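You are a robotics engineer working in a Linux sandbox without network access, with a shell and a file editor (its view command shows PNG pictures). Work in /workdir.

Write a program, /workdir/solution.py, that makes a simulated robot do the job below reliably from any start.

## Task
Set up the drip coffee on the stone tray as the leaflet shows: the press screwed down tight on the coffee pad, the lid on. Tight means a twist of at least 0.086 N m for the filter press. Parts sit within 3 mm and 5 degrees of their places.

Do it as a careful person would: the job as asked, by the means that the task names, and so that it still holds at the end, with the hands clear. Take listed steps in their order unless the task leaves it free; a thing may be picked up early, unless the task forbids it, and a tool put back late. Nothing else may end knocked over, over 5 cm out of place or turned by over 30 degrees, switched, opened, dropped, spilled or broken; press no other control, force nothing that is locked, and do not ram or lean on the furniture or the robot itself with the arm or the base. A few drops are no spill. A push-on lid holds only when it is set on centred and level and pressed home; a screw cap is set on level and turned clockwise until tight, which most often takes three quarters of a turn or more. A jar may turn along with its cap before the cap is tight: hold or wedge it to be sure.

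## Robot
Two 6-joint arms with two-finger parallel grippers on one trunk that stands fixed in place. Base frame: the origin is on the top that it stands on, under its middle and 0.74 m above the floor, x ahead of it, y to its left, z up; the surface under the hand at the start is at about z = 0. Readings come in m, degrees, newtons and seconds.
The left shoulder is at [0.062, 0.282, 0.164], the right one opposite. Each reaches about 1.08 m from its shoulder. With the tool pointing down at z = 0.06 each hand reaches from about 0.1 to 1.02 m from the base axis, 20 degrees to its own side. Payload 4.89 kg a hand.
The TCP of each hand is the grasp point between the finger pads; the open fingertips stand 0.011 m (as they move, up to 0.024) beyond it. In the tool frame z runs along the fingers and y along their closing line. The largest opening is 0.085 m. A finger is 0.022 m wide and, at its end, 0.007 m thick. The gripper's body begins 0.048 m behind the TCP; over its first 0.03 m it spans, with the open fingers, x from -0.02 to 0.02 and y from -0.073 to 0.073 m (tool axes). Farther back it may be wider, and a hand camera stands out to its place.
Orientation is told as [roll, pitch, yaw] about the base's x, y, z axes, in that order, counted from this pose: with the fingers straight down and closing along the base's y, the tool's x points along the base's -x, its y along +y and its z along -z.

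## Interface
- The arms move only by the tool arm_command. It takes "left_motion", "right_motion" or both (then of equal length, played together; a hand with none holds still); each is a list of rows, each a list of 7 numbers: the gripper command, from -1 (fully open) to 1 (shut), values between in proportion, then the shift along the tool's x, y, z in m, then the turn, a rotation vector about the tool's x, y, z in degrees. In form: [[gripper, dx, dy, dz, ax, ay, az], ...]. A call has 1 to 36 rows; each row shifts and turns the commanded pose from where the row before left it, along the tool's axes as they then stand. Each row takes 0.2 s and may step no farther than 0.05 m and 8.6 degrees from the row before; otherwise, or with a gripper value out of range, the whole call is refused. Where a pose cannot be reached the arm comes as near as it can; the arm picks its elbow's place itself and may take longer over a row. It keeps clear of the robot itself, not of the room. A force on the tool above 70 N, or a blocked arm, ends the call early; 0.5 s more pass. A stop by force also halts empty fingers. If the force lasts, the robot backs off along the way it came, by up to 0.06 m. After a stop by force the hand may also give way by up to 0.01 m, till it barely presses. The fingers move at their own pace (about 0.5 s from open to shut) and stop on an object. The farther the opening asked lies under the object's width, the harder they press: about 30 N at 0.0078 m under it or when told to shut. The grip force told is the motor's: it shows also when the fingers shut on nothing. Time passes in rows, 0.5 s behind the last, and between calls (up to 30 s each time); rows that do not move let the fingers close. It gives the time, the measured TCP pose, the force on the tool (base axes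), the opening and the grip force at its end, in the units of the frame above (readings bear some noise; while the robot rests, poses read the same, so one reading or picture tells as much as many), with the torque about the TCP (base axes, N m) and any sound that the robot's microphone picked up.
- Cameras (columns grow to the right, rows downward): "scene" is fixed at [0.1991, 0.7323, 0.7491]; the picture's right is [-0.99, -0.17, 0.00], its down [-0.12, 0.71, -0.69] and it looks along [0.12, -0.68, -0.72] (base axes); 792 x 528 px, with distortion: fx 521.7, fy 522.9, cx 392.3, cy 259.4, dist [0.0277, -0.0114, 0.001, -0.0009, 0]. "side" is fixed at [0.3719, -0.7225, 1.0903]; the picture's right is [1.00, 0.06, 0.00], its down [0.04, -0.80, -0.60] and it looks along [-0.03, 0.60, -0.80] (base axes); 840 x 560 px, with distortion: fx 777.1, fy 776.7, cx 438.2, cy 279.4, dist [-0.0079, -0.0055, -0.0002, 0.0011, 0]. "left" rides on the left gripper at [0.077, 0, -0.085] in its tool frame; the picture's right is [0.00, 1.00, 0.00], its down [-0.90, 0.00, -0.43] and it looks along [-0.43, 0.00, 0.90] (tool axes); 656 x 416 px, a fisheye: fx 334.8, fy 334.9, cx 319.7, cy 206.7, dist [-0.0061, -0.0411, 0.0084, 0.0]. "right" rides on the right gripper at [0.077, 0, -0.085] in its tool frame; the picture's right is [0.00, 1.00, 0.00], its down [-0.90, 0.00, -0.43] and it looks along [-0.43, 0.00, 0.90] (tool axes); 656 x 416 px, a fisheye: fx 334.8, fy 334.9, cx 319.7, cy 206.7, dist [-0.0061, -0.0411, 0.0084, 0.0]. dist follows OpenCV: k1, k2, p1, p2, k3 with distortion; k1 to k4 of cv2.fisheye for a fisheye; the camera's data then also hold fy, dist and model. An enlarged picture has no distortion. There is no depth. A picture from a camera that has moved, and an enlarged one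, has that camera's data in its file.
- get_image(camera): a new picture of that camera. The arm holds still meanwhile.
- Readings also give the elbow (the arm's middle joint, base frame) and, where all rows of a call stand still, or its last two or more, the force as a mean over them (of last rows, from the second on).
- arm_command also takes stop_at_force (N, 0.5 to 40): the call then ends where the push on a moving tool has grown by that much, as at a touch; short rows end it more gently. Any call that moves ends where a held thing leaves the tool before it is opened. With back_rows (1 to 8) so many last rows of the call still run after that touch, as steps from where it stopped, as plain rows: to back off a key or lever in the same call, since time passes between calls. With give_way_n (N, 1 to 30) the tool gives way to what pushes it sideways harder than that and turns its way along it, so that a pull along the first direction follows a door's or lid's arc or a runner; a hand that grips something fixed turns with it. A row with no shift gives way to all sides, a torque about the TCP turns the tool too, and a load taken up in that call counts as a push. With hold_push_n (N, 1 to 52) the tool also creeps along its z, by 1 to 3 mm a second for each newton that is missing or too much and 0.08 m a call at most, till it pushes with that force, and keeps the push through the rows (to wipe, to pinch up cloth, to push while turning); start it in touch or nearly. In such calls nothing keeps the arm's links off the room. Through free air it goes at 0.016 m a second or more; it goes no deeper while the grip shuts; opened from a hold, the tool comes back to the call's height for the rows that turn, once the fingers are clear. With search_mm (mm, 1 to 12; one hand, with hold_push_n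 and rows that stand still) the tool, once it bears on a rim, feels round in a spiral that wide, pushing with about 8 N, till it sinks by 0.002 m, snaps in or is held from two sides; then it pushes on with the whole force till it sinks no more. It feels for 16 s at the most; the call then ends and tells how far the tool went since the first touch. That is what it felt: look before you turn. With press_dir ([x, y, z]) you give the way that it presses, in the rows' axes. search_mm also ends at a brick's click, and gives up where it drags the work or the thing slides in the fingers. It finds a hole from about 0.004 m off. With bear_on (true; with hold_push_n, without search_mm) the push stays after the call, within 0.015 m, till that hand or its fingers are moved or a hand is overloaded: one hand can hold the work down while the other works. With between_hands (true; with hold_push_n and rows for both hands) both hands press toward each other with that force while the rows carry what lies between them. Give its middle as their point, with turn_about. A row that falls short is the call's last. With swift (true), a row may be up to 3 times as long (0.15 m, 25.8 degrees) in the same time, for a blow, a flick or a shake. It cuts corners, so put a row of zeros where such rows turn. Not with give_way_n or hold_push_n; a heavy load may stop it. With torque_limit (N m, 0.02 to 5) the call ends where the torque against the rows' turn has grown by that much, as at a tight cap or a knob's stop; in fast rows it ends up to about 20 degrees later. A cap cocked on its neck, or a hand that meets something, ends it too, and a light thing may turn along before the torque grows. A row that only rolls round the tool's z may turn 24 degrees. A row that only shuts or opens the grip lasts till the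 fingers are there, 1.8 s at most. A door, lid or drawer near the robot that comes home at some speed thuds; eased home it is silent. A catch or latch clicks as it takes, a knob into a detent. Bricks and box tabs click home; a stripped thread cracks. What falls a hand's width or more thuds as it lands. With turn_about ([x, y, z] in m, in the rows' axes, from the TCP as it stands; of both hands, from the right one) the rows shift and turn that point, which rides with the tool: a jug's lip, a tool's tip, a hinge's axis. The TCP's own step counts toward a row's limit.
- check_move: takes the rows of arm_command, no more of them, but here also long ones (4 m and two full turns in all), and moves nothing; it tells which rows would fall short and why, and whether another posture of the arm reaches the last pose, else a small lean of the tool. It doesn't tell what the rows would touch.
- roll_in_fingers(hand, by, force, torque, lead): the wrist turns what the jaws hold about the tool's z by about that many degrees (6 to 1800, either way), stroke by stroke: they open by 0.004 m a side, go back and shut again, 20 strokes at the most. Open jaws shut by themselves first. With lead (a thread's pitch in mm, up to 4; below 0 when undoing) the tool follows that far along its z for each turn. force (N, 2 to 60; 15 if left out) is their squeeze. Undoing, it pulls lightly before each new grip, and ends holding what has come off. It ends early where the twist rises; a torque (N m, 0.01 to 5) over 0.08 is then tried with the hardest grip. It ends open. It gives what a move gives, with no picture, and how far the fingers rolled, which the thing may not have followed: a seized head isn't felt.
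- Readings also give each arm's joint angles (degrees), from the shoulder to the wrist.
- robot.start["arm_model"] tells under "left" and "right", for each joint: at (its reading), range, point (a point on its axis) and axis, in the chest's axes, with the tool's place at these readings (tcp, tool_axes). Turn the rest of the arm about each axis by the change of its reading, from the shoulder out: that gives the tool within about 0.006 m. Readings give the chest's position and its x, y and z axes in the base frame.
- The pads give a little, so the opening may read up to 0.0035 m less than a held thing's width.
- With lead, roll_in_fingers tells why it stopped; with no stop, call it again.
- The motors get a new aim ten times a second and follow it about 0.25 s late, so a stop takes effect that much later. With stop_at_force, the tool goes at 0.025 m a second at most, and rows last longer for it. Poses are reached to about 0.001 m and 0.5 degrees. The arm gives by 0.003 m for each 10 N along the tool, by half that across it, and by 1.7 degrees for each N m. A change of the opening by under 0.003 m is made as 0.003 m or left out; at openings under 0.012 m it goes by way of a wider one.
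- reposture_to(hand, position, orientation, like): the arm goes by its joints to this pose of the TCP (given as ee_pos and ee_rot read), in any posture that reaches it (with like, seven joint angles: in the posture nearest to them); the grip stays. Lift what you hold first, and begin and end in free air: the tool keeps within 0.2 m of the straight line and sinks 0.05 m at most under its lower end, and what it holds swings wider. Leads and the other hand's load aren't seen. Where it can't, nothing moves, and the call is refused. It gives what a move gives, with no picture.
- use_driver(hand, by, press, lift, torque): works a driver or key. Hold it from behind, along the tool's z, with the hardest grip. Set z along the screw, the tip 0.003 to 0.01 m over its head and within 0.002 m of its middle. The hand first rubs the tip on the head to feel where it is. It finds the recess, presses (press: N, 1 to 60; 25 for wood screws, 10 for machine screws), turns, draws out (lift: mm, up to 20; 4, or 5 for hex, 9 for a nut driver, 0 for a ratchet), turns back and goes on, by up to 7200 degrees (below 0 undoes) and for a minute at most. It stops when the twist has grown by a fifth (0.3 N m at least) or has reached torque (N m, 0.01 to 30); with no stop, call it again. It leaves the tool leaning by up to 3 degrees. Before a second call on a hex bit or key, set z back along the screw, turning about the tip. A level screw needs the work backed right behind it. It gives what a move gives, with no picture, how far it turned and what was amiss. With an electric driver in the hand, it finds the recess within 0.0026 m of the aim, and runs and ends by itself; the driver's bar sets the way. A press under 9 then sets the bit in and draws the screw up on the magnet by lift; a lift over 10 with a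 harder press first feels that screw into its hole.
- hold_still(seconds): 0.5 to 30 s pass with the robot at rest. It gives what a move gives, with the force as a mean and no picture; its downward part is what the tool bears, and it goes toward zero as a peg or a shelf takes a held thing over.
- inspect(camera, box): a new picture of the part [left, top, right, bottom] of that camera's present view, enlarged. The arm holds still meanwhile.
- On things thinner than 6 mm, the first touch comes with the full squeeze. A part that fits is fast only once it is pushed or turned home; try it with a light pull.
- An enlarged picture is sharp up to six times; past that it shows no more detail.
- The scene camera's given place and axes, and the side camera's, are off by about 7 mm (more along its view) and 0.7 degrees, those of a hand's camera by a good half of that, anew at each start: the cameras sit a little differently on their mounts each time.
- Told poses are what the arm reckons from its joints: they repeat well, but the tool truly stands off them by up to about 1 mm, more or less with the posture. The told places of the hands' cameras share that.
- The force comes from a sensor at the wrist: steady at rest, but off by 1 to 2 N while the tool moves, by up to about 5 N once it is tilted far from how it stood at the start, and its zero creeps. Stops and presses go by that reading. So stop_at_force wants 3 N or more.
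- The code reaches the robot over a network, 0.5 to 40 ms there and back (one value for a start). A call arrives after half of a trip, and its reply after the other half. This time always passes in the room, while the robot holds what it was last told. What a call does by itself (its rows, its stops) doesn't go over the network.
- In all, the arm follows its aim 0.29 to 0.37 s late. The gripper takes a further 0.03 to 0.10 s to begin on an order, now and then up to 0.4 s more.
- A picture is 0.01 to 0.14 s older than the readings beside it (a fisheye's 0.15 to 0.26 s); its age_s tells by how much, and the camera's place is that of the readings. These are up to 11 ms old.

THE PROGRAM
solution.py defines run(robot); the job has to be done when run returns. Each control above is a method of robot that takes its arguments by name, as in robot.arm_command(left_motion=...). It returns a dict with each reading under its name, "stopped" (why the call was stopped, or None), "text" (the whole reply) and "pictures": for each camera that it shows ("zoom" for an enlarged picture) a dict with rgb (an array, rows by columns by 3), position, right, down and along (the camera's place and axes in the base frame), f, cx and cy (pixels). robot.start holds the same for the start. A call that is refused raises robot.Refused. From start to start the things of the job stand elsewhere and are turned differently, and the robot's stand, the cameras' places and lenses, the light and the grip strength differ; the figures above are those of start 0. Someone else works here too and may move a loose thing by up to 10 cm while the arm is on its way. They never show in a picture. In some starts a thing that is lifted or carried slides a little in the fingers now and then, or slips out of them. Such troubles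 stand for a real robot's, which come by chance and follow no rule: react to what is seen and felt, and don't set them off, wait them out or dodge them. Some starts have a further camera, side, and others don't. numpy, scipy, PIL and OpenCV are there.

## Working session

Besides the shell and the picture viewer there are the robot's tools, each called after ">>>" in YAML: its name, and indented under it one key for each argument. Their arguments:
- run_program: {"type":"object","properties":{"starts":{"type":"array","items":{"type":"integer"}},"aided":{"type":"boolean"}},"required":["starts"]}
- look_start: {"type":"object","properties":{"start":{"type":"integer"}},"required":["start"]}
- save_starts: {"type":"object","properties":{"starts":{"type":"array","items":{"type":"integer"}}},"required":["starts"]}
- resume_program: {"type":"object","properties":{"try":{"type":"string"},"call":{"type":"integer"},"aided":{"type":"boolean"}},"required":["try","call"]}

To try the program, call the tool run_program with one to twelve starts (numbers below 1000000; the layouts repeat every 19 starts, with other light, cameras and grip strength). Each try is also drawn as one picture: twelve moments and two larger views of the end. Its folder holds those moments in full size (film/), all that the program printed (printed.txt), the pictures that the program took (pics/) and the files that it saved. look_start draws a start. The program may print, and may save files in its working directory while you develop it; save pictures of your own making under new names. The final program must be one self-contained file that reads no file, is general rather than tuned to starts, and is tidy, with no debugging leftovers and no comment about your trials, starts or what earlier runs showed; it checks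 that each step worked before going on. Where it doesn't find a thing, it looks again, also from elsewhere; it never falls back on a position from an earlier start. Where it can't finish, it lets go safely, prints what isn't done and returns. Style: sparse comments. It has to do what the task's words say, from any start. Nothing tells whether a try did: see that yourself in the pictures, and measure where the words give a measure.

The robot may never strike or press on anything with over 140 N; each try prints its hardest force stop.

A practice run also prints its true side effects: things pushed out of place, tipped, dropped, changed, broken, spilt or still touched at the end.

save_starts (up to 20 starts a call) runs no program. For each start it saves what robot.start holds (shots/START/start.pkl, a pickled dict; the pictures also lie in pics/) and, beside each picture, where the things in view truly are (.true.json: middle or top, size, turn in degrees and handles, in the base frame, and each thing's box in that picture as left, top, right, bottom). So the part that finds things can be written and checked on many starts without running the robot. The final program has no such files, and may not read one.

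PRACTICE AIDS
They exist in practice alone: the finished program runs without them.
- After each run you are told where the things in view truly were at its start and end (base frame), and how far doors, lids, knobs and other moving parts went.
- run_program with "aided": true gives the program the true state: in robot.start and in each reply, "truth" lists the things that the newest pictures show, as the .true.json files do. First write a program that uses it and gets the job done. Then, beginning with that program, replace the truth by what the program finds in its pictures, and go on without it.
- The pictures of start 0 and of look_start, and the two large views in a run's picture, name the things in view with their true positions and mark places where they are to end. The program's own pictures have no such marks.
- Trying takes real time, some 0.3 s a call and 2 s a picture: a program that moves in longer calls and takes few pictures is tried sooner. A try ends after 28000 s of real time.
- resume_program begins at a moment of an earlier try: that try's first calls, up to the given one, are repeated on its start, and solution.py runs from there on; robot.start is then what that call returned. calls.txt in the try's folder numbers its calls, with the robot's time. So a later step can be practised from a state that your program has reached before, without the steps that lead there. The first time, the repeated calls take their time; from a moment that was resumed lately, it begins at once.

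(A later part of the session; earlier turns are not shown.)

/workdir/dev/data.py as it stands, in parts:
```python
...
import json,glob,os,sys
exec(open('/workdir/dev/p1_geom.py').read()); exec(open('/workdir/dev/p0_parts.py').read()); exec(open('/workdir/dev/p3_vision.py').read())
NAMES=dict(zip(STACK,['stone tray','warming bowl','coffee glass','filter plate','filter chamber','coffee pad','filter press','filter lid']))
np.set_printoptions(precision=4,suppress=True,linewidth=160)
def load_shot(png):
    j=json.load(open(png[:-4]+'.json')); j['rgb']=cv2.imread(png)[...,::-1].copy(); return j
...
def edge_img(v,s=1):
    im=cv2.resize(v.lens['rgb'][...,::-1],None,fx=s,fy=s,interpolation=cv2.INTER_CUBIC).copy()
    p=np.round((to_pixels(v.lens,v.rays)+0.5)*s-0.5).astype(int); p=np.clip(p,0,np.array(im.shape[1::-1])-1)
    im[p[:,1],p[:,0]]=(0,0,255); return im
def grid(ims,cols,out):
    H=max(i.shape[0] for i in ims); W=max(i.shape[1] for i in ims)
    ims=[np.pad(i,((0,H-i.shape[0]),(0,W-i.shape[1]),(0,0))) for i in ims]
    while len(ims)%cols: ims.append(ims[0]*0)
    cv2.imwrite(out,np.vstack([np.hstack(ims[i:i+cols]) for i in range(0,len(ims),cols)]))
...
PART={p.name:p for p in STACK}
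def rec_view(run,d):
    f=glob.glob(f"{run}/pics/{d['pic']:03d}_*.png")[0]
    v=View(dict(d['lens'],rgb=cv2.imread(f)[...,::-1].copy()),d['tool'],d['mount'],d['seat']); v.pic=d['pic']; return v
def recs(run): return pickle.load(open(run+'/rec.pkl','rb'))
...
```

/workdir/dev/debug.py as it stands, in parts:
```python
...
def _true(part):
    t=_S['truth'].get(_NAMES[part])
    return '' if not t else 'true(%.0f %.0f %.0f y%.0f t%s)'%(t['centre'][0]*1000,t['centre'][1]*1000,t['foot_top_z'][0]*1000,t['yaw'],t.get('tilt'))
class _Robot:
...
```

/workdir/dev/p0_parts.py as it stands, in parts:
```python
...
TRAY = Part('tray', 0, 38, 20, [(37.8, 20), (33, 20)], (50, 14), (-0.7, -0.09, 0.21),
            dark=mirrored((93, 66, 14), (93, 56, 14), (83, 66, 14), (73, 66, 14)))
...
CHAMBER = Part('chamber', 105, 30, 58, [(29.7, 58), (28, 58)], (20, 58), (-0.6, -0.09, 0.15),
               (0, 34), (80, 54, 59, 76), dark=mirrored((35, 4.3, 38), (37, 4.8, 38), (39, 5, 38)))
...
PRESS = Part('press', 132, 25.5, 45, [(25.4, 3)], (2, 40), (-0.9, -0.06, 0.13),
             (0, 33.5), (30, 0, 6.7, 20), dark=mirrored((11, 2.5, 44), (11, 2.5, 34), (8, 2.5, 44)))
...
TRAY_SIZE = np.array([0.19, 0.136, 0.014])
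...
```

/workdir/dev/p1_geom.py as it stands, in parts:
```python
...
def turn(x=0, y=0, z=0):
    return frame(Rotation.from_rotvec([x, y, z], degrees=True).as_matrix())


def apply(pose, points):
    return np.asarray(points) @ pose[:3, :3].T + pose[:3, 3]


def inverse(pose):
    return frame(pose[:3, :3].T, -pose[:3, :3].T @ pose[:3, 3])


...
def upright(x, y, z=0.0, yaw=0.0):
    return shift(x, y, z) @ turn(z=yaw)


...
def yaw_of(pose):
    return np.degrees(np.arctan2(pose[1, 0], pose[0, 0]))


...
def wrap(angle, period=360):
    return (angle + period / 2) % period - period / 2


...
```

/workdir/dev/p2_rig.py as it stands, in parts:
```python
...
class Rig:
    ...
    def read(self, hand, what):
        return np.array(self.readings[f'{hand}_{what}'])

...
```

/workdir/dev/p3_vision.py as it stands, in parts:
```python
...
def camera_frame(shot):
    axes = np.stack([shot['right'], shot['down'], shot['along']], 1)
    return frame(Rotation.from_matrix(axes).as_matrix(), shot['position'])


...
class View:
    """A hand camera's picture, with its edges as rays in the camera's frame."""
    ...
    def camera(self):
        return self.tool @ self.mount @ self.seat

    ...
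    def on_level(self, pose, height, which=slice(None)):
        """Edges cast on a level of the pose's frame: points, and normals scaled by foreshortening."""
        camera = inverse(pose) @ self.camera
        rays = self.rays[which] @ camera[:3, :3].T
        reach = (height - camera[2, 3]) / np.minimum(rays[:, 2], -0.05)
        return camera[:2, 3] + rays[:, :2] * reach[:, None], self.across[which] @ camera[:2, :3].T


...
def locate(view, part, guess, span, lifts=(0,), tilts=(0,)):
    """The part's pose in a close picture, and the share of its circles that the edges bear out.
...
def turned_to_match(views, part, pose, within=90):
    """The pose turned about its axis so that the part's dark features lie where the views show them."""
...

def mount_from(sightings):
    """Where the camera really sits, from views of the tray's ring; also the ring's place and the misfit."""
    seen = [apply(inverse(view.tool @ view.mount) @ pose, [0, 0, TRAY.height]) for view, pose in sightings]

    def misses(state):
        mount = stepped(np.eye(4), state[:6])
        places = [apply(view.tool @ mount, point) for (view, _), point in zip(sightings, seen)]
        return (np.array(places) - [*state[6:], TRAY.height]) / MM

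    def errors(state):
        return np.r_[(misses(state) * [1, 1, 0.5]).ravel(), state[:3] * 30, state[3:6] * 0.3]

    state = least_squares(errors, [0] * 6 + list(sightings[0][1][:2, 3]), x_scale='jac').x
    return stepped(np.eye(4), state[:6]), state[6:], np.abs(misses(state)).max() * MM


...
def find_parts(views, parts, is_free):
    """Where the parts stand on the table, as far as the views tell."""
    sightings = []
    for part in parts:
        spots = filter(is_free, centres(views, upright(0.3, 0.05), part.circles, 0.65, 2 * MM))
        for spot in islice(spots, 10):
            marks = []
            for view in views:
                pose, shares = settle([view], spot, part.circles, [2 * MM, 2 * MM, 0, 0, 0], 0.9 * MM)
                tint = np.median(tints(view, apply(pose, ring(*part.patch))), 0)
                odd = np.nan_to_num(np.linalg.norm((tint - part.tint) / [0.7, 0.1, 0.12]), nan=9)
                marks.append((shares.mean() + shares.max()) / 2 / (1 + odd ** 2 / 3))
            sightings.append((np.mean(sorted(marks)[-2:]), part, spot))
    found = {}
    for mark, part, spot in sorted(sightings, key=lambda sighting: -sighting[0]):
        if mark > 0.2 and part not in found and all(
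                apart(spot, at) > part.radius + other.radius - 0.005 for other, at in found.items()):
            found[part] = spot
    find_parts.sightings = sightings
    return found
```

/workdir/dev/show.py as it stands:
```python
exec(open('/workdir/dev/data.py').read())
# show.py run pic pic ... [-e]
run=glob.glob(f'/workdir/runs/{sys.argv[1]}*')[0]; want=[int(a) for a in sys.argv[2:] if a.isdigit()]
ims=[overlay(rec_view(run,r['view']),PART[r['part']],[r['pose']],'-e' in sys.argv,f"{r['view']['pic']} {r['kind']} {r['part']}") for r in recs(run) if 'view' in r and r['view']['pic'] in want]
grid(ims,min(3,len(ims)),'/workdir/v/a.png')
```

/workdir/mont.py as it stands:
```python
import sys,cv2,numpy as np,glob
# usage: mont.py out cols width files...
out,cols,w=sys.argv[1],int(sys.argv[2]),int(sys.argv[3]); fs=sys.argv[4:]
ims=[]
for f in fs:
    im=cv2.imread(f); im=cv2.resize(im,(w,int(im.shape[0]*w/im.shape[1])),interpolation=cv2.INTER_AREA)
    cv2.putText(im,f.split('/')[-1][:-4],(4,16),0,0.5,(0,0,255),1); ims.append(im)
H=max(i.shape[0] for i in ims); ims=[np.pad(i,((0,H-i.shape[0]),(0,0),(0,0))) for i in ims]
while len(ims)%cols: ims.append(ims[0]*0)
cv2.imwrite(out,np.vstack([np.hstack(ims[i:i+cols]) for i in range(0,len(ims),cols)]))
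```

```bash
cd /workdir; ls runs/014_start19 runs/014_start19/pics | head -60; head -30 runs/014_start19/calls.txt; cat runs/014_start19/log.txt | head -90
```

```text
runs/014_start19:
calls.txt
film
film.png
log.txt
pics
printed.txt
rec.pkl
solution.py

runs/014_start19/pics:
000_left.json
000_left.png
000_right.json
000_right.png
000_scene.json
000_scene.png
000_side.json
000_side.png
009_left.json
009_left.png
014_left.json
014_left.png
018_left.json
018_left.png
023_left.json
023_left.png
030_right.json
030_right.png
035_right.json
035_right.png
039_right.json
039_right.png
044_right.json
044_right.png
050_zoom.json
050_zoom.png
055_zoom.json
055_zoom.png
059_zoom.json
059_zoom.png
064_zoom.json
064_zoom.png
068_zoom.json
068_zoom.png
073_zoom.json
073_zoom.png
081_zoom.json
081_zoom.png
085_zoom.json
085_zoom.png
090_zoom.json
090_zoom.png
095_zoom.json
095_zoom.png
099_zoom.json
099_zoom.png
104_zoom.json
104_zoom.png
110_zoom.json
1 1.3 s arm_command
2 2.9 s arm_command
3 2.9 s check_move
4 7.7 s arm_command
5 7.8 s check_move
6 11.4 s arm_command
7 12.4 s hold_still
8 12.4 s get_image
9 12.5 s check_move
10 16.1 s arm_command
11 17.1 s hold_still
12 17.2 s get_image
13 17.3 s check_move
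14 20.1 s arm_command
15 21.1 s hold_still
16 21.1 s get_image
17 21.2 s check_move
18 24.8 s arm_command
19 25.8 s hold_still
20 25.8 s get_image
21 25.9 s check_move
22 29.6 s arm_command
23 29.6 s check_move
24 33.0 s arm_command
25 34.0 s hold_still
26 34.0 s get_image
27 34.1 s check_move
28 37.7 s arm_command
29 38.8 s hold_still
30 38.8 s get_image
[ 38   47.4] spot 8 views; leaflet (534.7 173.3 0.0 y-3.1 t0.0)
[ 38   47.4]      tray (212.0 82.0 0.0 y0.0 t0.0) true(213 80 0 y52 t0)
[ 38   47.4]      bowl (420.0 290.0 0.0 y0.0 t0.0) true(424 288 0 y91 t0)
[ 38   47.4]      glass (400.0 162.0 0.0 y0.0 t0.0) true(403 163 0 y165 t0)
[ 38   47.4]      plate (256.0 374.0 0.0 y0.0 t0.0) true(258 375 0 y-59 t0)
[ 38   47.4]      chamber (390.0 -224.0 0.0 y0.0 t0.0) true(391 -226 0 y102 t0)
[ 38   47.4]      pad (216.0 248.0 0.0 y0.0 t0.0) true(216 248 0 y104 t0)
[ 38   47.4]      press (292.0 -120.0 0.0 y0.0 t0.0) true(294 -122 0 y-50 t0)
[ 38   47.4]      lid (444.0 -22.0 0.0 y0.0 t0.0) true(445 -23 0 y79 t0)
[ 62   80.4] mount [-0.0033 -0.0009 -0.      0.221   0.8039  0.1088] [0.212  0.0818] miss 1.18 6 true(213 80 0 y52 t0)
[ 88  111.6] mount [ 0.0036  0.0013 -0.0088 -0.0702 -0.2745 -0.0205] [0.2125 0.0812] miss 0.31 6 true(213 80 0 y52 t0)
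[ 88  111.6] spot 8 views; leaflet (534.7 173.3 0.0 y-3.1 t0.0)
[ 88  111.6]      bowl (422.0 288.0 0.0 y0.0 t0.0) true(424 288 0 y91 t0)
[ 88  111.6]      glass (402.0 162.0 0.0 y0.0 t0.0) true(403 163 0 y165 t0)
[ 88  111.6]      plate (256.0 376.0 0.0 y0.0 t0.0) true(258 375 0 y-59 t0)
[ 88  111.6]      chamber (390.0 -226.0 0.0 y0.0 t0.0) true(391 -226 0 y102 t0)
[ 88  111.6]      pad (216.0 248.0 0.0 y0.0 t0.0) true(216 248 0 y104 t0)
[ 88  111.6]      press (290.0 -122.0 0.0 y0.0 t0.0) true(294 -122 0 y-50 t0)
[ 88  111.6]      lid (442.0 -24.0 0.0 y0.0 t0.0) true(445 -23 0 y79 t0)
[ 88  111.6] grasps bowl 85 left (378.2 262.7 57.8 y120.0 t9.0) cpu0.4
[ 93  122.4] look approach #93 l bowl (422.9 288.5 0.9 y0.0 t0.4) [0.76, 0.76] true(424 288 0 y91 t0) guess (422.0 288.0 0.0 y0.0 t0.0) cpu0.7
[ 93  122.4] grasps bowl 85 left (379.5 263.2 58.6 y120.0 t9.0) cpu0.4
[ 98  128.9] look pick_up #98 l bowl (423.3 288.1 0.4 y0.0 t0.4) [0.69, 0.69] true(424 288 0 y91 t0) guess (423.3 288.5 0.9 y0.0 t0.0) cpu0.8
[100  131.5] grip l 0.0000 -> 0.0035 F37.4 f[ 0.   0.4 -0.4] cpu0.0
[104  136.7] look check_load #104 l bowl (423.6 289.5 104.7 y0.0 t1.1) [0.47, 0.47] true(424 288 104 y91 t1) guess (423.3 287.6 105.2 y0.0 t0.1) cpu0.9
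[104  136.7] pick_up  cpu3.3
[110  144.7] look set_down #110 l tray (211.9 81.5 -0.5 y0.0 t0.2) [0.95] true(213 80 0 y52 t0) guess (212.0 81.8 0.0 y0.0 t0.0) cpu0.1
[113  148.0] look check_load #113 l bowl (205.7 79.2 31.7 y-59.8 t0.8) [0.45, 0.45] true(212 79 26 y35 t2) guess (212.3 80.7 32.0 y-59.8 t0.2) cpu0.8
[116  150.9] look check_load #116 l bowl (211.9 81.5 32.0 y-59.8 t0.2) [0.49, 0.49] true(218 82 27 y35 t2) guess (212.1 81.8 32.1 y-59.8 t0.1) cpu0.9
[118  153.9]    STOP stopped in row 4 (left hand): the force on the tool changed by as much as was asked; the commanded pose now li [[-0.3, 0.1, -2.0]]
[121  156.1] look check_load #121 l bowl (212.2 81.0 32.6 y-59.8 t0.6) [0.53, 0.53] true(218 82 27 y35 t2) guess (212.1 81.5 32.5 y-59.8 t0.1) cpu0.9
[123  159.2]    STOP stopped in row 4 (left hand): the force on the tool changed by as much as was asked; the commanded pose now li [[-0.2, -0.6, -1.3]]
[126  161.4] look check_load #126 l bowl (212.7 81.5 32.3 y-59.8 t0.5) [0.5, 0.5] true(218 82 27 y35 t1) guess (212.1 81.2 31.8 y-59.8 t0.2) cpu0.8
[128  164.5]    STOP stopped in row 4 (left hand): the force on the tool changed by as much as was asked; the commanded pose now li [[-0.3, 0.0, -2.1]]
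[128  164.5] set_down TROUBLE the bowl does not go down into its place
[135  181.5] look check_load #135 l bowl (216.6 -233.3 32.4 y-100.3 t7.1) [0.32, 0.37] true(226 -243 21 y-6 t2) guess (220.6 -239.5 31.6 y-100.2 t0.4) cpu0.8
[138  184.5] look check_load #138 l bowl (219.2 -238.6 31.8 y-100.1 t0.2) [0.42, 0.42] true(229 -248 18 y-6 t6) guess (220.6 -239.7 32.2 y-100.1 t0.2) cpu0.8
[140  188.1]    STOP stopped in row 6 (left hand): the force on the tool changed by as much as was asked; the commanded pose now li [[-0.2, -0.5, -1.9]]
[143  190.5] look check_load #143 l bowl (224.7 -242.6 31.4 y-100.0 t0.4) [0.44, 0.44] true(229 -249 18 y-6 t6) guess (219.4 -239.6 32.4 y-100.0 t0.1) cpu0.7
[146  193.3] look check_load #146 l bowl (220.1 -240.0 32.1 y-100.0 t1.0) [0.41, 0.41] true(225 -246 19 y-6 t6) guess (220.4 -239.7 32.5 y-100.0 t0.4) cpu0.8
[148  196.7]    STOP stopped in row 6 (left hand): the force on the tool changed by as much as was asked; the commanded pose now li [[-0.1, -0.3, -1.8]]
[148  196.7] set_down TROUBLE the bowl does not go down into its place
[148  196.7] put_aside TROUBLE the bowl does not go down into its place
[148  196.7] recover TROUBLE the bowl does not go down into its place
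[152  212.5] end cpu 29.966485485
```

```bash
cd /workdir && python3 - <<'P'
s=open('dev/data.py').read()
s=s.replace('''    f=glob.glob(f"{run}/pics/{d['pic']:03d}_*.png")[0]
''','''    f=picmap(run)[d['pic']]
''').replace('''def rec_view(''','''import functools
@functools.cache
def picmap(run):
    calls=[int(l.split()[0]) for l in open(run+'/calls.txt') if l.split()[-1] in('get_image','inspect')]
    files=sorted([p for p in glob.glob(run+'/pics/*.png') if int(os.path.basename(p).split('_')[0])>0],key=lambda p:int(os.path.basename(p).split('_')[0]))
    assert len(calls)==len(files),(len(calls),len(files))
    return dict(zip(calls,files))
def rec_view(''')
open('dev/data.py','w').write(s)
P
python3 dev/show.py 014 93 98 104 113 135 138 && python3 -c "
import cv2;print(cv2.imread('/workdir/v/a.png').shape)"
```

```text
(1312, 1968, 3)
```

View /workdir/v/a.png

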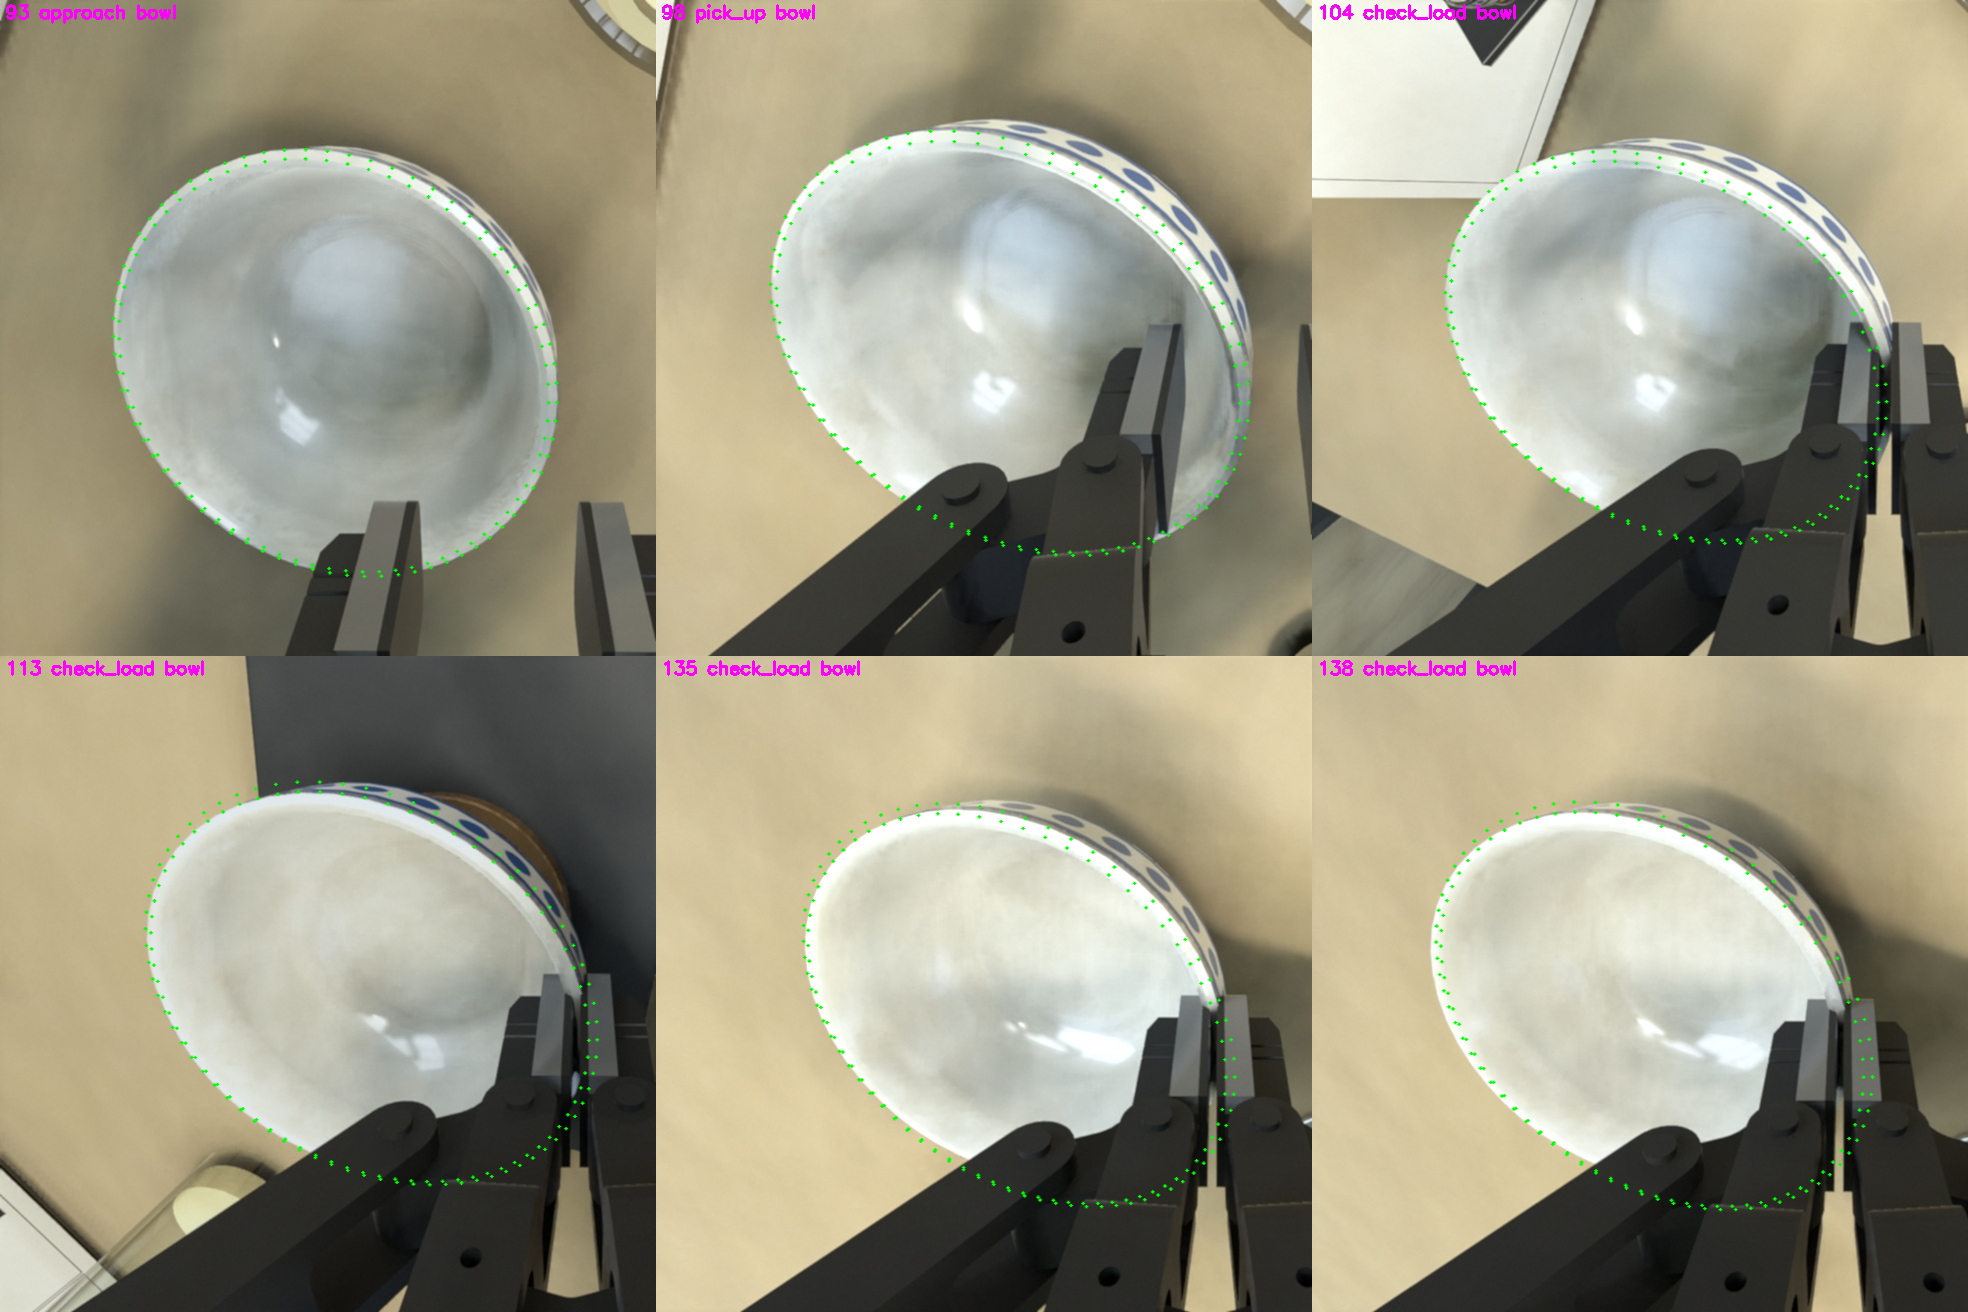

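```bash
cd /workdir && cat > /tmp/t1.py <<'P'
exec(open('/workdir/dev/data.py').read())
run=glob.glob('/workdir/runs/014*')[0]
ims=[]
for r in recs(run):
    if r.get('part')=='bowl':
        v=rec_view(run,r['view']); t=r['truth']['warming bowl']
        print(v.pic,t['centre'],t['foot_top_z'],t.get('tilt'), 'cam in part',apply(inverse(r['pose']),v.camera[:3,3]))
        if v.pic in(98,113,138): ims.append(edge_img(v))
print(t)
grid(ims,3,'v/a.png')
P
python3 /tmp/t1.py
```

```text
93 [0.424, 0.288, 0.025] [0.0, 0.05] 0 cam in part [-0.0204 -0.1028  0.221 ]
98 [0.424, 0.288, 0.025] [0.0, 0.05] 0 cam in part [-0.0191 -0.1026  0.1506]
104 [0.424, 0.288, 0.13] [0.104, 0.156] 1 cam in part [-0.0197 -0.1032  0.1503]
113 [0.212, 0.079, 0.053] [0.026, 0.08] 2 cam in part [-0.0179 -0.0985  0.1493]
116 [0.218, 0.082, 0.053] [0.027, 0.08] 2 cam in part [-0.0175 -0.0987  0.1489]
121 [0.218, 0.082, 0.054] [0.027, 0.081] 2 cam in part [-0.0165 -0.0986  0.1491]
126 [0.218, 0.082, 0.054] [0.027, 0.08] 1 cam in part [-0.0162 -0.0983  0.1497]
135 [0.226, -0.243, 0.048] [0.021, 0.075] 2 cam in part [-0.0242 -0.1036  0.1401]
138 [0.229, -0.248, 0.049] [0.018, 0.08] 6 cam in part [-0.0227 -0.1014  0.1415]
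143 [0.229, -0.249, 0.05] [0.018, 0.082] 6 cam in part [-0.0241 -0.1063  0.1428]
146 [0.225, -0.246, 0.051] [0.019, 0.083] 6 cam in part [-0.023  -0.1054  0.1441]
{'name': 'warming bowl', 'centre': [0.225, -0.246, 0.051], 'size': [0.104, 0.101, 0.05], 'yaw': -6.0, 'tilt': 6, 'foot_top_z': [0.019, 0.083]}
```

View /workdir/v/a.png

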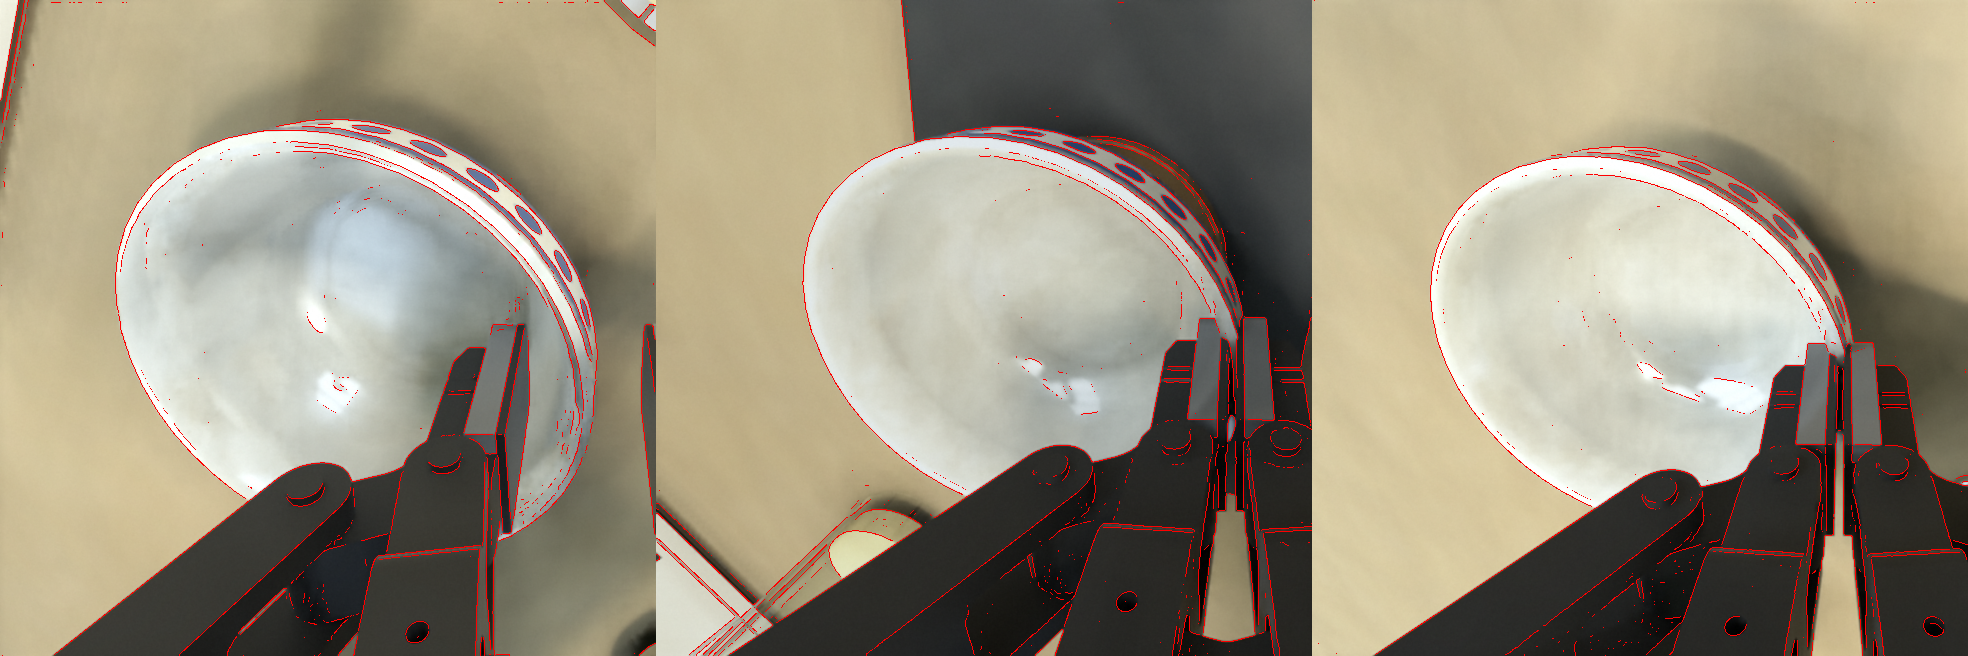

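```bash
cd /workdir && cat > /tmp/t2.py <<'P'
exec(open('/workdir/dev/data.py').read())
run=glob.glob('/workdir/runs/014*')[0]
r=[r for r in recs(run) if r['kind']=='survey'][1]
views=[rec_view(run,d) for d in r['views']]
for part in (TRAY,CHAMBER,PRESS):
    t=r['truth'][NAMES[part]]; pose=upright(*t['centre'][:2])
    print(part.name,t)
    p=turned_to_match(views,part,pose); print(None if p is None else yaw_of(p))
    for v in views:
        p=turned_to_match([v],part,pose); print('   ',v.pic,None if p is None else yaw_of(p))
print(TRAY.dark)
P
python3 /tmp/t2.py
```

```text
tray {'name': 'stone tray', 'centre': [0.213, 0.08, 0.01], 'size': [0.19, 0.136, 0.02], 'yaw': 52.0, 'tilt': 0, 'foot_top_z': [0.0, 0.02]}
None
    8 -39.0
    12 None
    16 52.0
    20 None
    26 -52.50000000000001
    30 None
    34 52.0
    38 None
chamber {'name': 'filter chamber', 'centre': [0.391, -0.226, 0.029], 'size': [0.08, 0.06, 0.058], 'yaw': 102.0, 'tilt': 0, 'foot_top_z': [0.0, 0.058]}
None
    8 None
    12 -74.5
    16 -76.0
    20 32.5
    26 None
    30 -81.0
    34 -75.5
    38 -84.0
press {'name': 'filter press', 'centre': [0.294, -0.122, 0.023], 'size': [0.052, 0.049, 0.045], 'yaw': -50.0, 'tilt': 0, 'foot_top_z': [0.0, 0.045]}
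None
    8 None
    12 None
    16 None
    20 None
    26 None
    30 None
    34 None
    38 None
[[ 0.093  0.066  0.014]
 [ 0.093 -0.066  0.014]
 [-0.093  0.066  0.014]
 [-0.093 -0.066  0.014]
 [ 0.093  0.056  0.014]
 [ 0.093 -0.056  0.014]
 [-0.093  0.056  0.014]
 [-0.093 -0.056  0.014]
 [ 0.083  0.066  0.014]
 [ 0.083 -0.066  0.014]
 [-0.083  0.066  0.014]
 [-0.083 -0.066  0.014]
 [ 0.073  0.066  0.014]
 [ 0.073 -0.066  0.014]
 [-0.073  0.066  0.014]
 [-0.073 -0.066  0.014]]
```

```bash
cd /workdir && cat > /tmp/t3.py <<'P'
import json,glob,os
for d in ('runs/013_start100','runs/013_start111'):
    log=[json.loads(l) for l in open(d+'/log.jsonl')]
    pics=[p for p in sorted(glob.glob(d+'/pics/*.png')) if not os.path.basename(p).startswith('000_')]
    print(d,[(l['tag'],os.path.basename(p)[:3]) for l,p in zip(log,pics)])
P
python3 /tmp/t3.py; cat dev/collect_main.py | head -60
```

```text
runs/013_start100 [('survey', '009'), ('survey', '015'), ('survey', '021'), ('survey', '027'), ('calib', '035'), ('calib', '042'), ('calib', '049'), ('calib', '057'), ('calib', '064'), ('calib', '070'), ('filter plate', '078'), ('filter plate', '086'), ('survey', '098'), ('survey', '104'), ('survey', '110'), ('survey', '116'), ('calib', '123'), ('calib', '130'), ('calib', '137'), ('calib', '145'), ('calib', '151'), ('calib', '157'), ('warming bowl', '165'), ('warming bowl', '173'), ('coffee glass', '181'), ('coffee glass', '191'), ('filter chamber', '198'), ('filter chamber', '206'), ('coffee pad', '213'), ('coffee pad', '221'), ('filter lid', '229'), ('filter lid', '237'), ('filter press', '244'), ('filter press', '252')]
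runs/013_start111 [('survey', '011'), ('survey', '017'), ('survey', '024'), ('survey', '030'), ('calib', '037'), ('calib', '044'), ('calib', '051'), ('calib', '059'), ('calib', '066'), ('calib', '072'), ('filter plate', '080'), ('filter plate', '088'), ('filter chamber', '096'), ('filter chamber', '104'), ('filter press', '112'), ('filter press', '120')]
import json
def camera_frame(shot): return frame(np.stack([shot['right'],shot['down'],shot['along']],1),shot['position'])
def fisheye(lens,p):
    r=np.hypot(p[...,0],p[...,1]); th=np.arctan2(r,p[...,2]); k=lens['dist']
    s=th*(1+k[0]*th**2+k[1]*th**4+k[2]*th**6+k[3]*th**8)/np.maximum(r,1e-9)
    return np.stack([lens['cx']+lens['f']*p[...,0]*s,lens['cy']+lens['fy']*p[...,1]*s],-1)
class View:
    def __init__(s,*a): s.a=a
def aimed(target,yaw,pitch,dist,off=25.5):
    R=turn(z=yaw)@DOWN@turn(y=pitch); ray=np.array([-np.sin(np.radians(off)),0,np.cos(np.radians(off))])
    return shift(*target)@R@shift(*-(CAMERA_AT+dist*ray))
def run(robot):
    rig=Rig(robot); f=open('log.jsonl','w')
    truth={t['name']:t for t in robot.start['truth']}
    gi=robot.get_image
    def snap(h,tag,pts=None):
        rig.picture(h,pts)
        for t in rig.robot.hold_still(seconds=0.5).get('truth',[]): truth[t['name']]=t
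        print(json.dumps(dict(tag=tag,hand=h,tool=rig.pose(h).tolist(),w=rig.opening(h),truth=truth)),file=f)
    def goto(h,P,hi=0.3):
        a=rig.aim[h]; A=shift(z=max(0,hi-a[2,3]))@a; B=shift(z=max(0,hi-P[2,3]))@P
        q=joints_for(h,P); s=swing(h,A,B)
        if s is None or q is None or (q<JOINT_LOW).any() or (q>JOINT_HIGH).any(): return False
        legs=[line(a,A),s,line(B,P)]
        if not rig.allows(h,legs): return False
        try: rig.travel(h,legs)
        except Trouble as e: print(e); return False
        return True
    def park(h):
        if not goto(h,posture(h,PARKED)[0],0.34): print('no park',h)
    def box(c,r,z0,z1): return np.array([[c[0]+r*np.cos(a),c[1]+r*np.sin(a),z] for a in np.arange(0,6.3,0.5) for z in(z0,z1)])
    rng=np.random.default_rng(int(abs(truth['stone tray']['centre'][0])*1e4))
    park('right')
    for h in ('left','right'):
        s=SIDE[h]
        for x,y,yaw in ([(0.36,0.42,0),(0.36,0.42,-90),(0.36,0.12,0),(0.33,0.05,-90)] if s>0 else [(0.36,-0.35,0),(0.36,-0.3,90),(0.36,-0.05,0),(0.33,0.05,90)]):
            if goto(h,aimed((x,y,0),yaw,25.5,0.45),0.33): snap(h,'survey')
            else: print('no survey',h,x,y,yaw)
        C=np.array([*truth['stone tray']['centre'][:2],0.02])
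        base=s*-joints_for(h,shift(*C[:2],0.2)@DOWN)[0]
        for dy,pitch,dist,off in[(-110,0,0.215,22),(-30,0,0.3,10),(40,0,0.215,22),(110,0,0.215,22),(60,28,0.25,25),(-60,28,0.25,25)]:
            if goto(h,aimed(C,base+dy,pitch,dist,off),0.15): snap(h,'calib',box(C,0.055,0.01,0.025))
            else: print('no calib',h,dy,pitch)
        for n in list(truth):
            if n in('leaflet','stone tray'): continue
            c=np.array(truth[n]['centre']); rho=np.hypot(*(c[:2]-SHOULDER[:2]*[1,s]))
            other=np.hypot(*(c[:2]-SHOULDER[:2]*[1,-s]))
            if not((rho<other and rho>0.25) or (rho>=other and other<=0.25)): continue
            q=joints_for(h,shift(*c[:2],0.15)@DOWN)
            if q is None: continue
            for k in range(2):
                for _ in range(6):
                    P=shift(*(c[:2]+rng.uniform(-0.004,0.004,2)),max(0.125,2*c[2]+0.07))@turn(z=-s*q[0]+rng.uniform(-150,150))@DOWN@shift(x=-0.06*k)
                    if P[0,3]<truth['leaflet']['centre'][0]-0.1 and goto(h,P,0.16):
                        snap(h,n,box(c,truth[n]['size'][0]/2+0.018,0,2*c[2])); break
        park(h)
    f.close()
```

```bash
cd /workdir && python3 mont.py v/a.png 4 490 runs/013_start100/pics/{078,181,191,198,206,213,229,244,252}_zoom.png runs/013_start111/pics/{096,104,112}_zoom.png
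```

```text
(no output)
```

View /workdir/v/a.png

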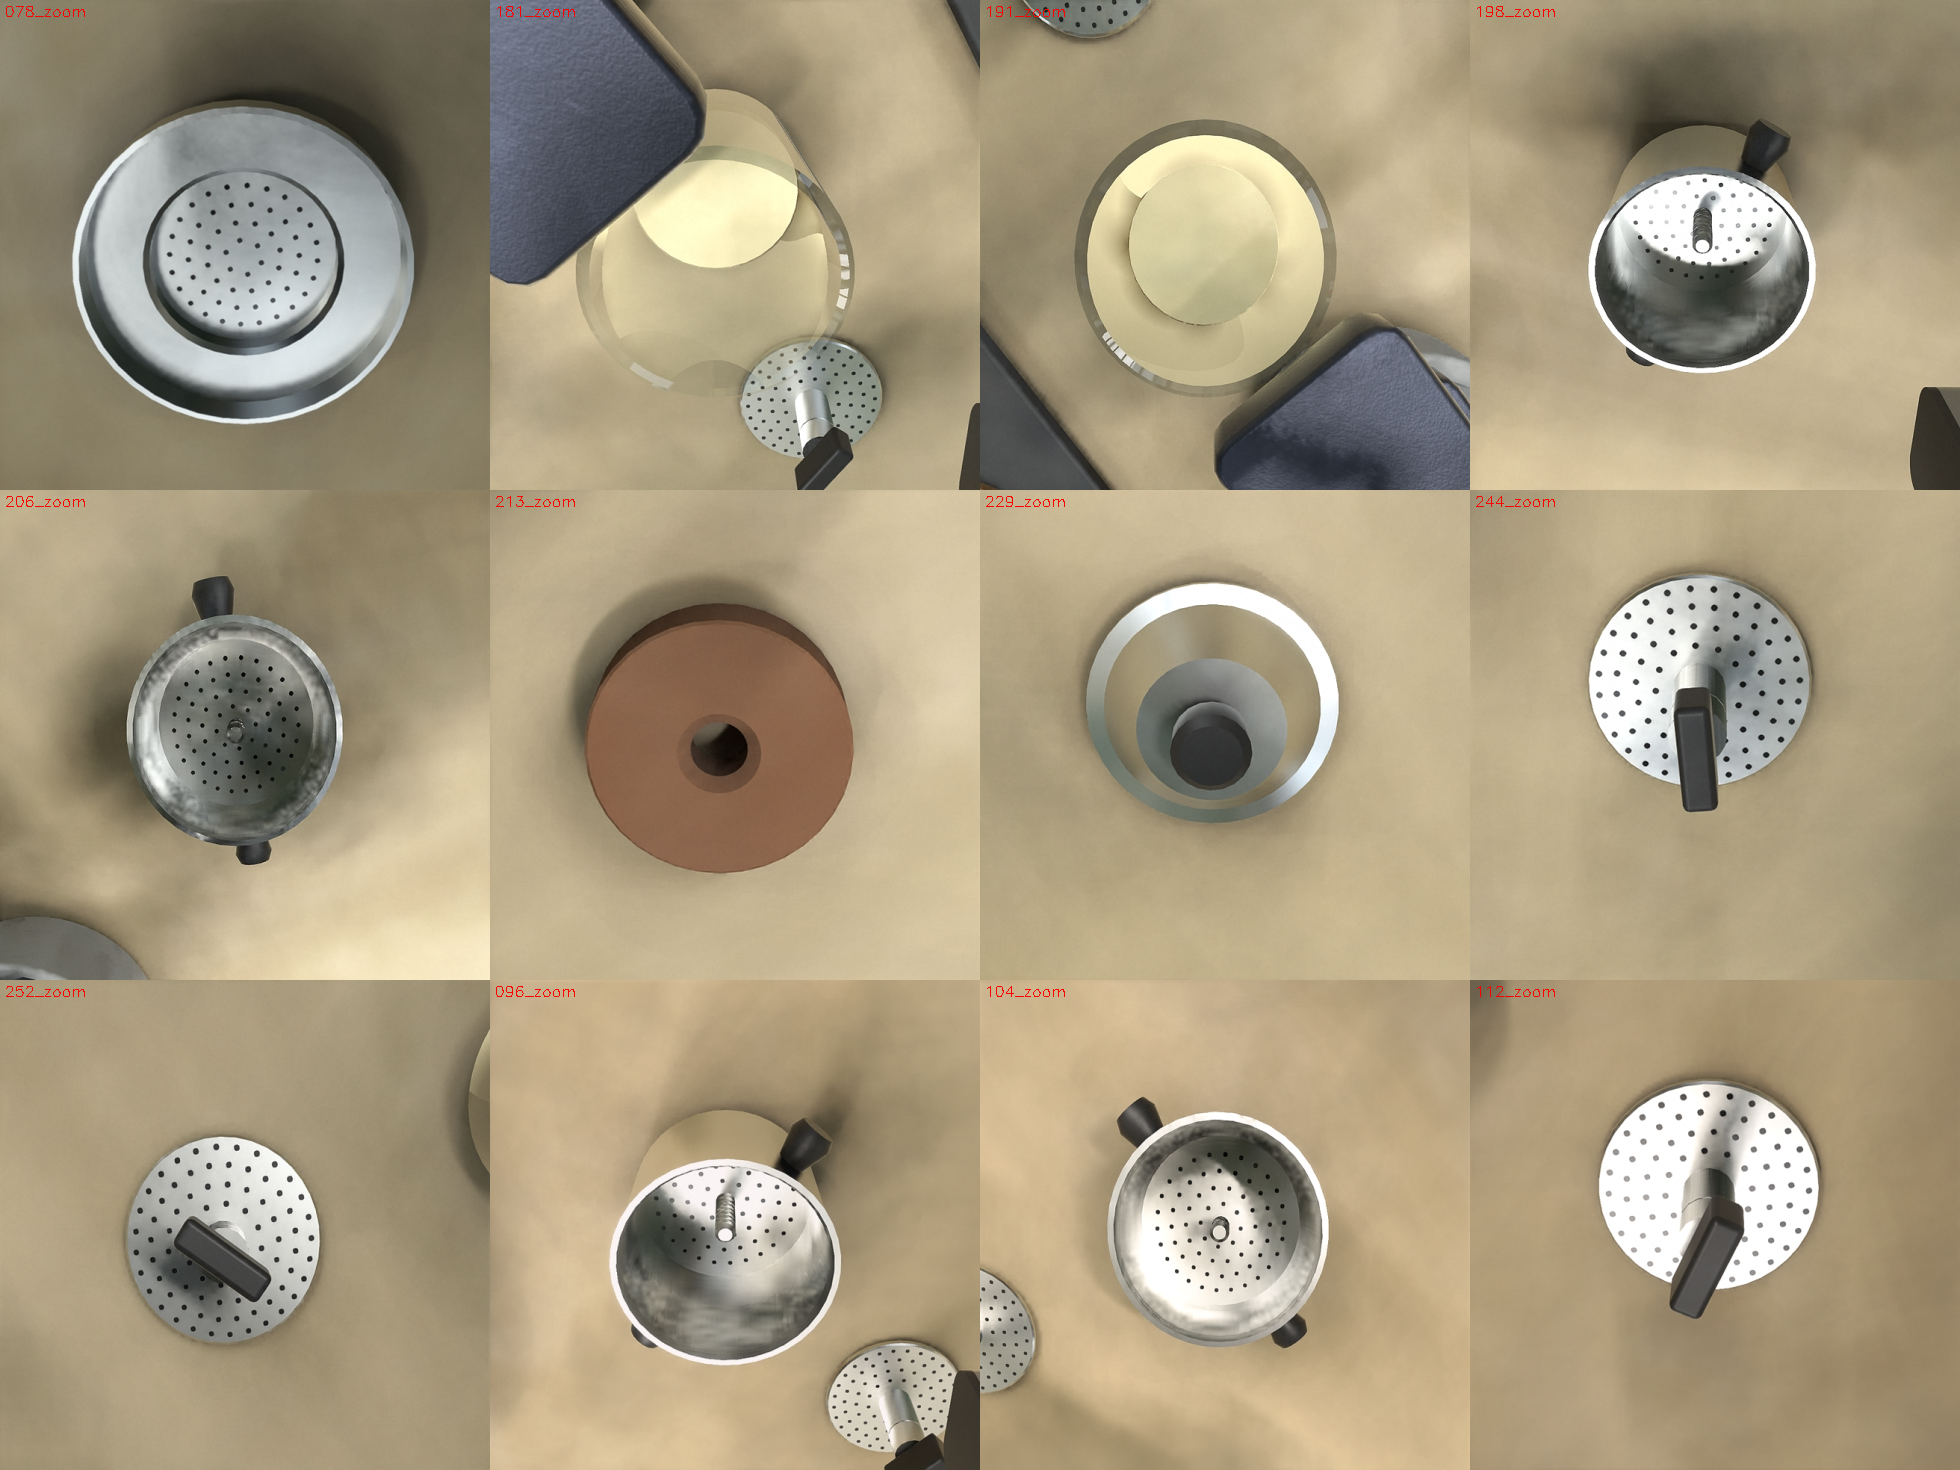

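```bash
cd /workdir && python3 - <<'P'
s=open('dev/p3_vision.py').read()
s=s.replace('''def mount_from(''','''def squared_up(views, tray):
    """The tray's pose, turned about its ring so that its sides lie on edges in the views; or None."""
    yaws = np.arange(-90, 90, 0.5)
    votes = np.zeros(len(yaws))
    for view in views:
        points, normals = view.on_level(tray, TRAY_SIZE[2])
        near = np.linalg.norm(points, axis=1) < np.hypot(*TRAY_SIZE[:2]) / 2
        points, normals = points[near], normals[near] / np.linalg.norm(normals[near], axis=1, keepdims=True)
        for i, yaw in enumerate(yaws):
            axes = turn(z=yaw)[:2, :2]
            inset = (np.abs(points @ axes) - TRAY_SIZE[:2] / 2) / 0.002
            votes[i] += (np.exp(-inset ** 2) * (np.abs(normals @ axes) > 0.99)).sum()
    return tray @ turn(z=yaws[np.argmax(votes)]) if votes.max() > 4 * np.median(votes) + 20 else None


def mount_from(''')
s=s.replace("    find_parts.sightings = sightings\n","")
open('dev/p3_vision.py','w').write(s)
P
cat > /tmp/t2.py <<'P'
exec(open('/workdir/dev/data.py').read())
import time
run=glob.glob('/workdir/runs/014*')[0]
r=[r for r in recs(run) if r['kind']=='survey'][1]
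views=[rec_view(run,d) for d in r['views']]
t=r['truth'][NAMES[TRAY]]; pose=upright(*t['centre'][:2])
t0=time.time();p=squared_up(views,pose); print(None if p is None else yaw_of(p),time.time()-t0)
for v in views:
    p=squared_up([v],pose); print('   ',v.pic,None if p is None else yaw_of(p))
for d in ('runs/013_start100','runs/013_start111'):
    log=[json.loads(l) for l in open(d+'/log.jsonl')]
    pics=[p for p in sorted(glob.glob(d+'/pics/*.png')) if not os.path.basename(p).startswith('000_')]
    for l,f in zip(log,pics):
        if l['tag'] in('filter chamber','filter press','survey'):
            part=CHAMBER if 'cham' in l['tag'] else PRESS if 'press' in l['tag'] else TRAY
            sh=load_shot(f); T=np.array(l['tool']); v=View(sh,T,np.eye(4),inverse(T)@camera_frame(sh))
            t=l['truth'][NAMES[part]]
            if part is TRAY:
                p=squared_up([v],upright(*t['centre'][:2]))
            else:
                p,sc=locate(v,part,upright(*t['centre'][:2]),0.015,(-0.006,0,0.006)); p=turned_to_match([v],part,p)
            print(f[-14:],part.name,t['yaw'],None if p is None else round(wrap(yaw_of(p)-t['yaw'],180),1))
P
python3 /tmp/t2.py
```

```text
52.0 0.10982155799865723
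    8 55.5
    12 53.99999999999999
    16 52.0
    20 53.0
    26 57.5
    30 51.5
    34 52.0
    38 52.50000000000001
s/009_left.png tray -8.0 -2.0
s/015_left.png tray -8.0 1.0
s/021_left.png tray -8.0 -3.0
s/027_left.png tray -8.0 0.0
/098_right.png tray -8.0 1.5
/104_right.png tray -8.0 None
/110_right.png tray -8.0 -3.5
/116_right.png tray -8.0 -53.0
s/198_zoom.png chamber -20.0 45.0
s/206_zoom.png chamber -20.0 -0.5
s/244_zoom.png press -75.0 None
s/252_zoom.png press -75.0 None
s/011_left.png tray -11.0 -2.5
s/017_left.png tray -11.0 None
s/024_left.png tray -11.0 2.0
s/030_left.png tray -11.0 5.5
s/096_zoom.png chamber 73.0 -1.5
s/104_zoom.png chamber 73.0 0.0
s/112_zoom.png press 66.0 2.5
s/120_zoom.png press 66.0 None
```

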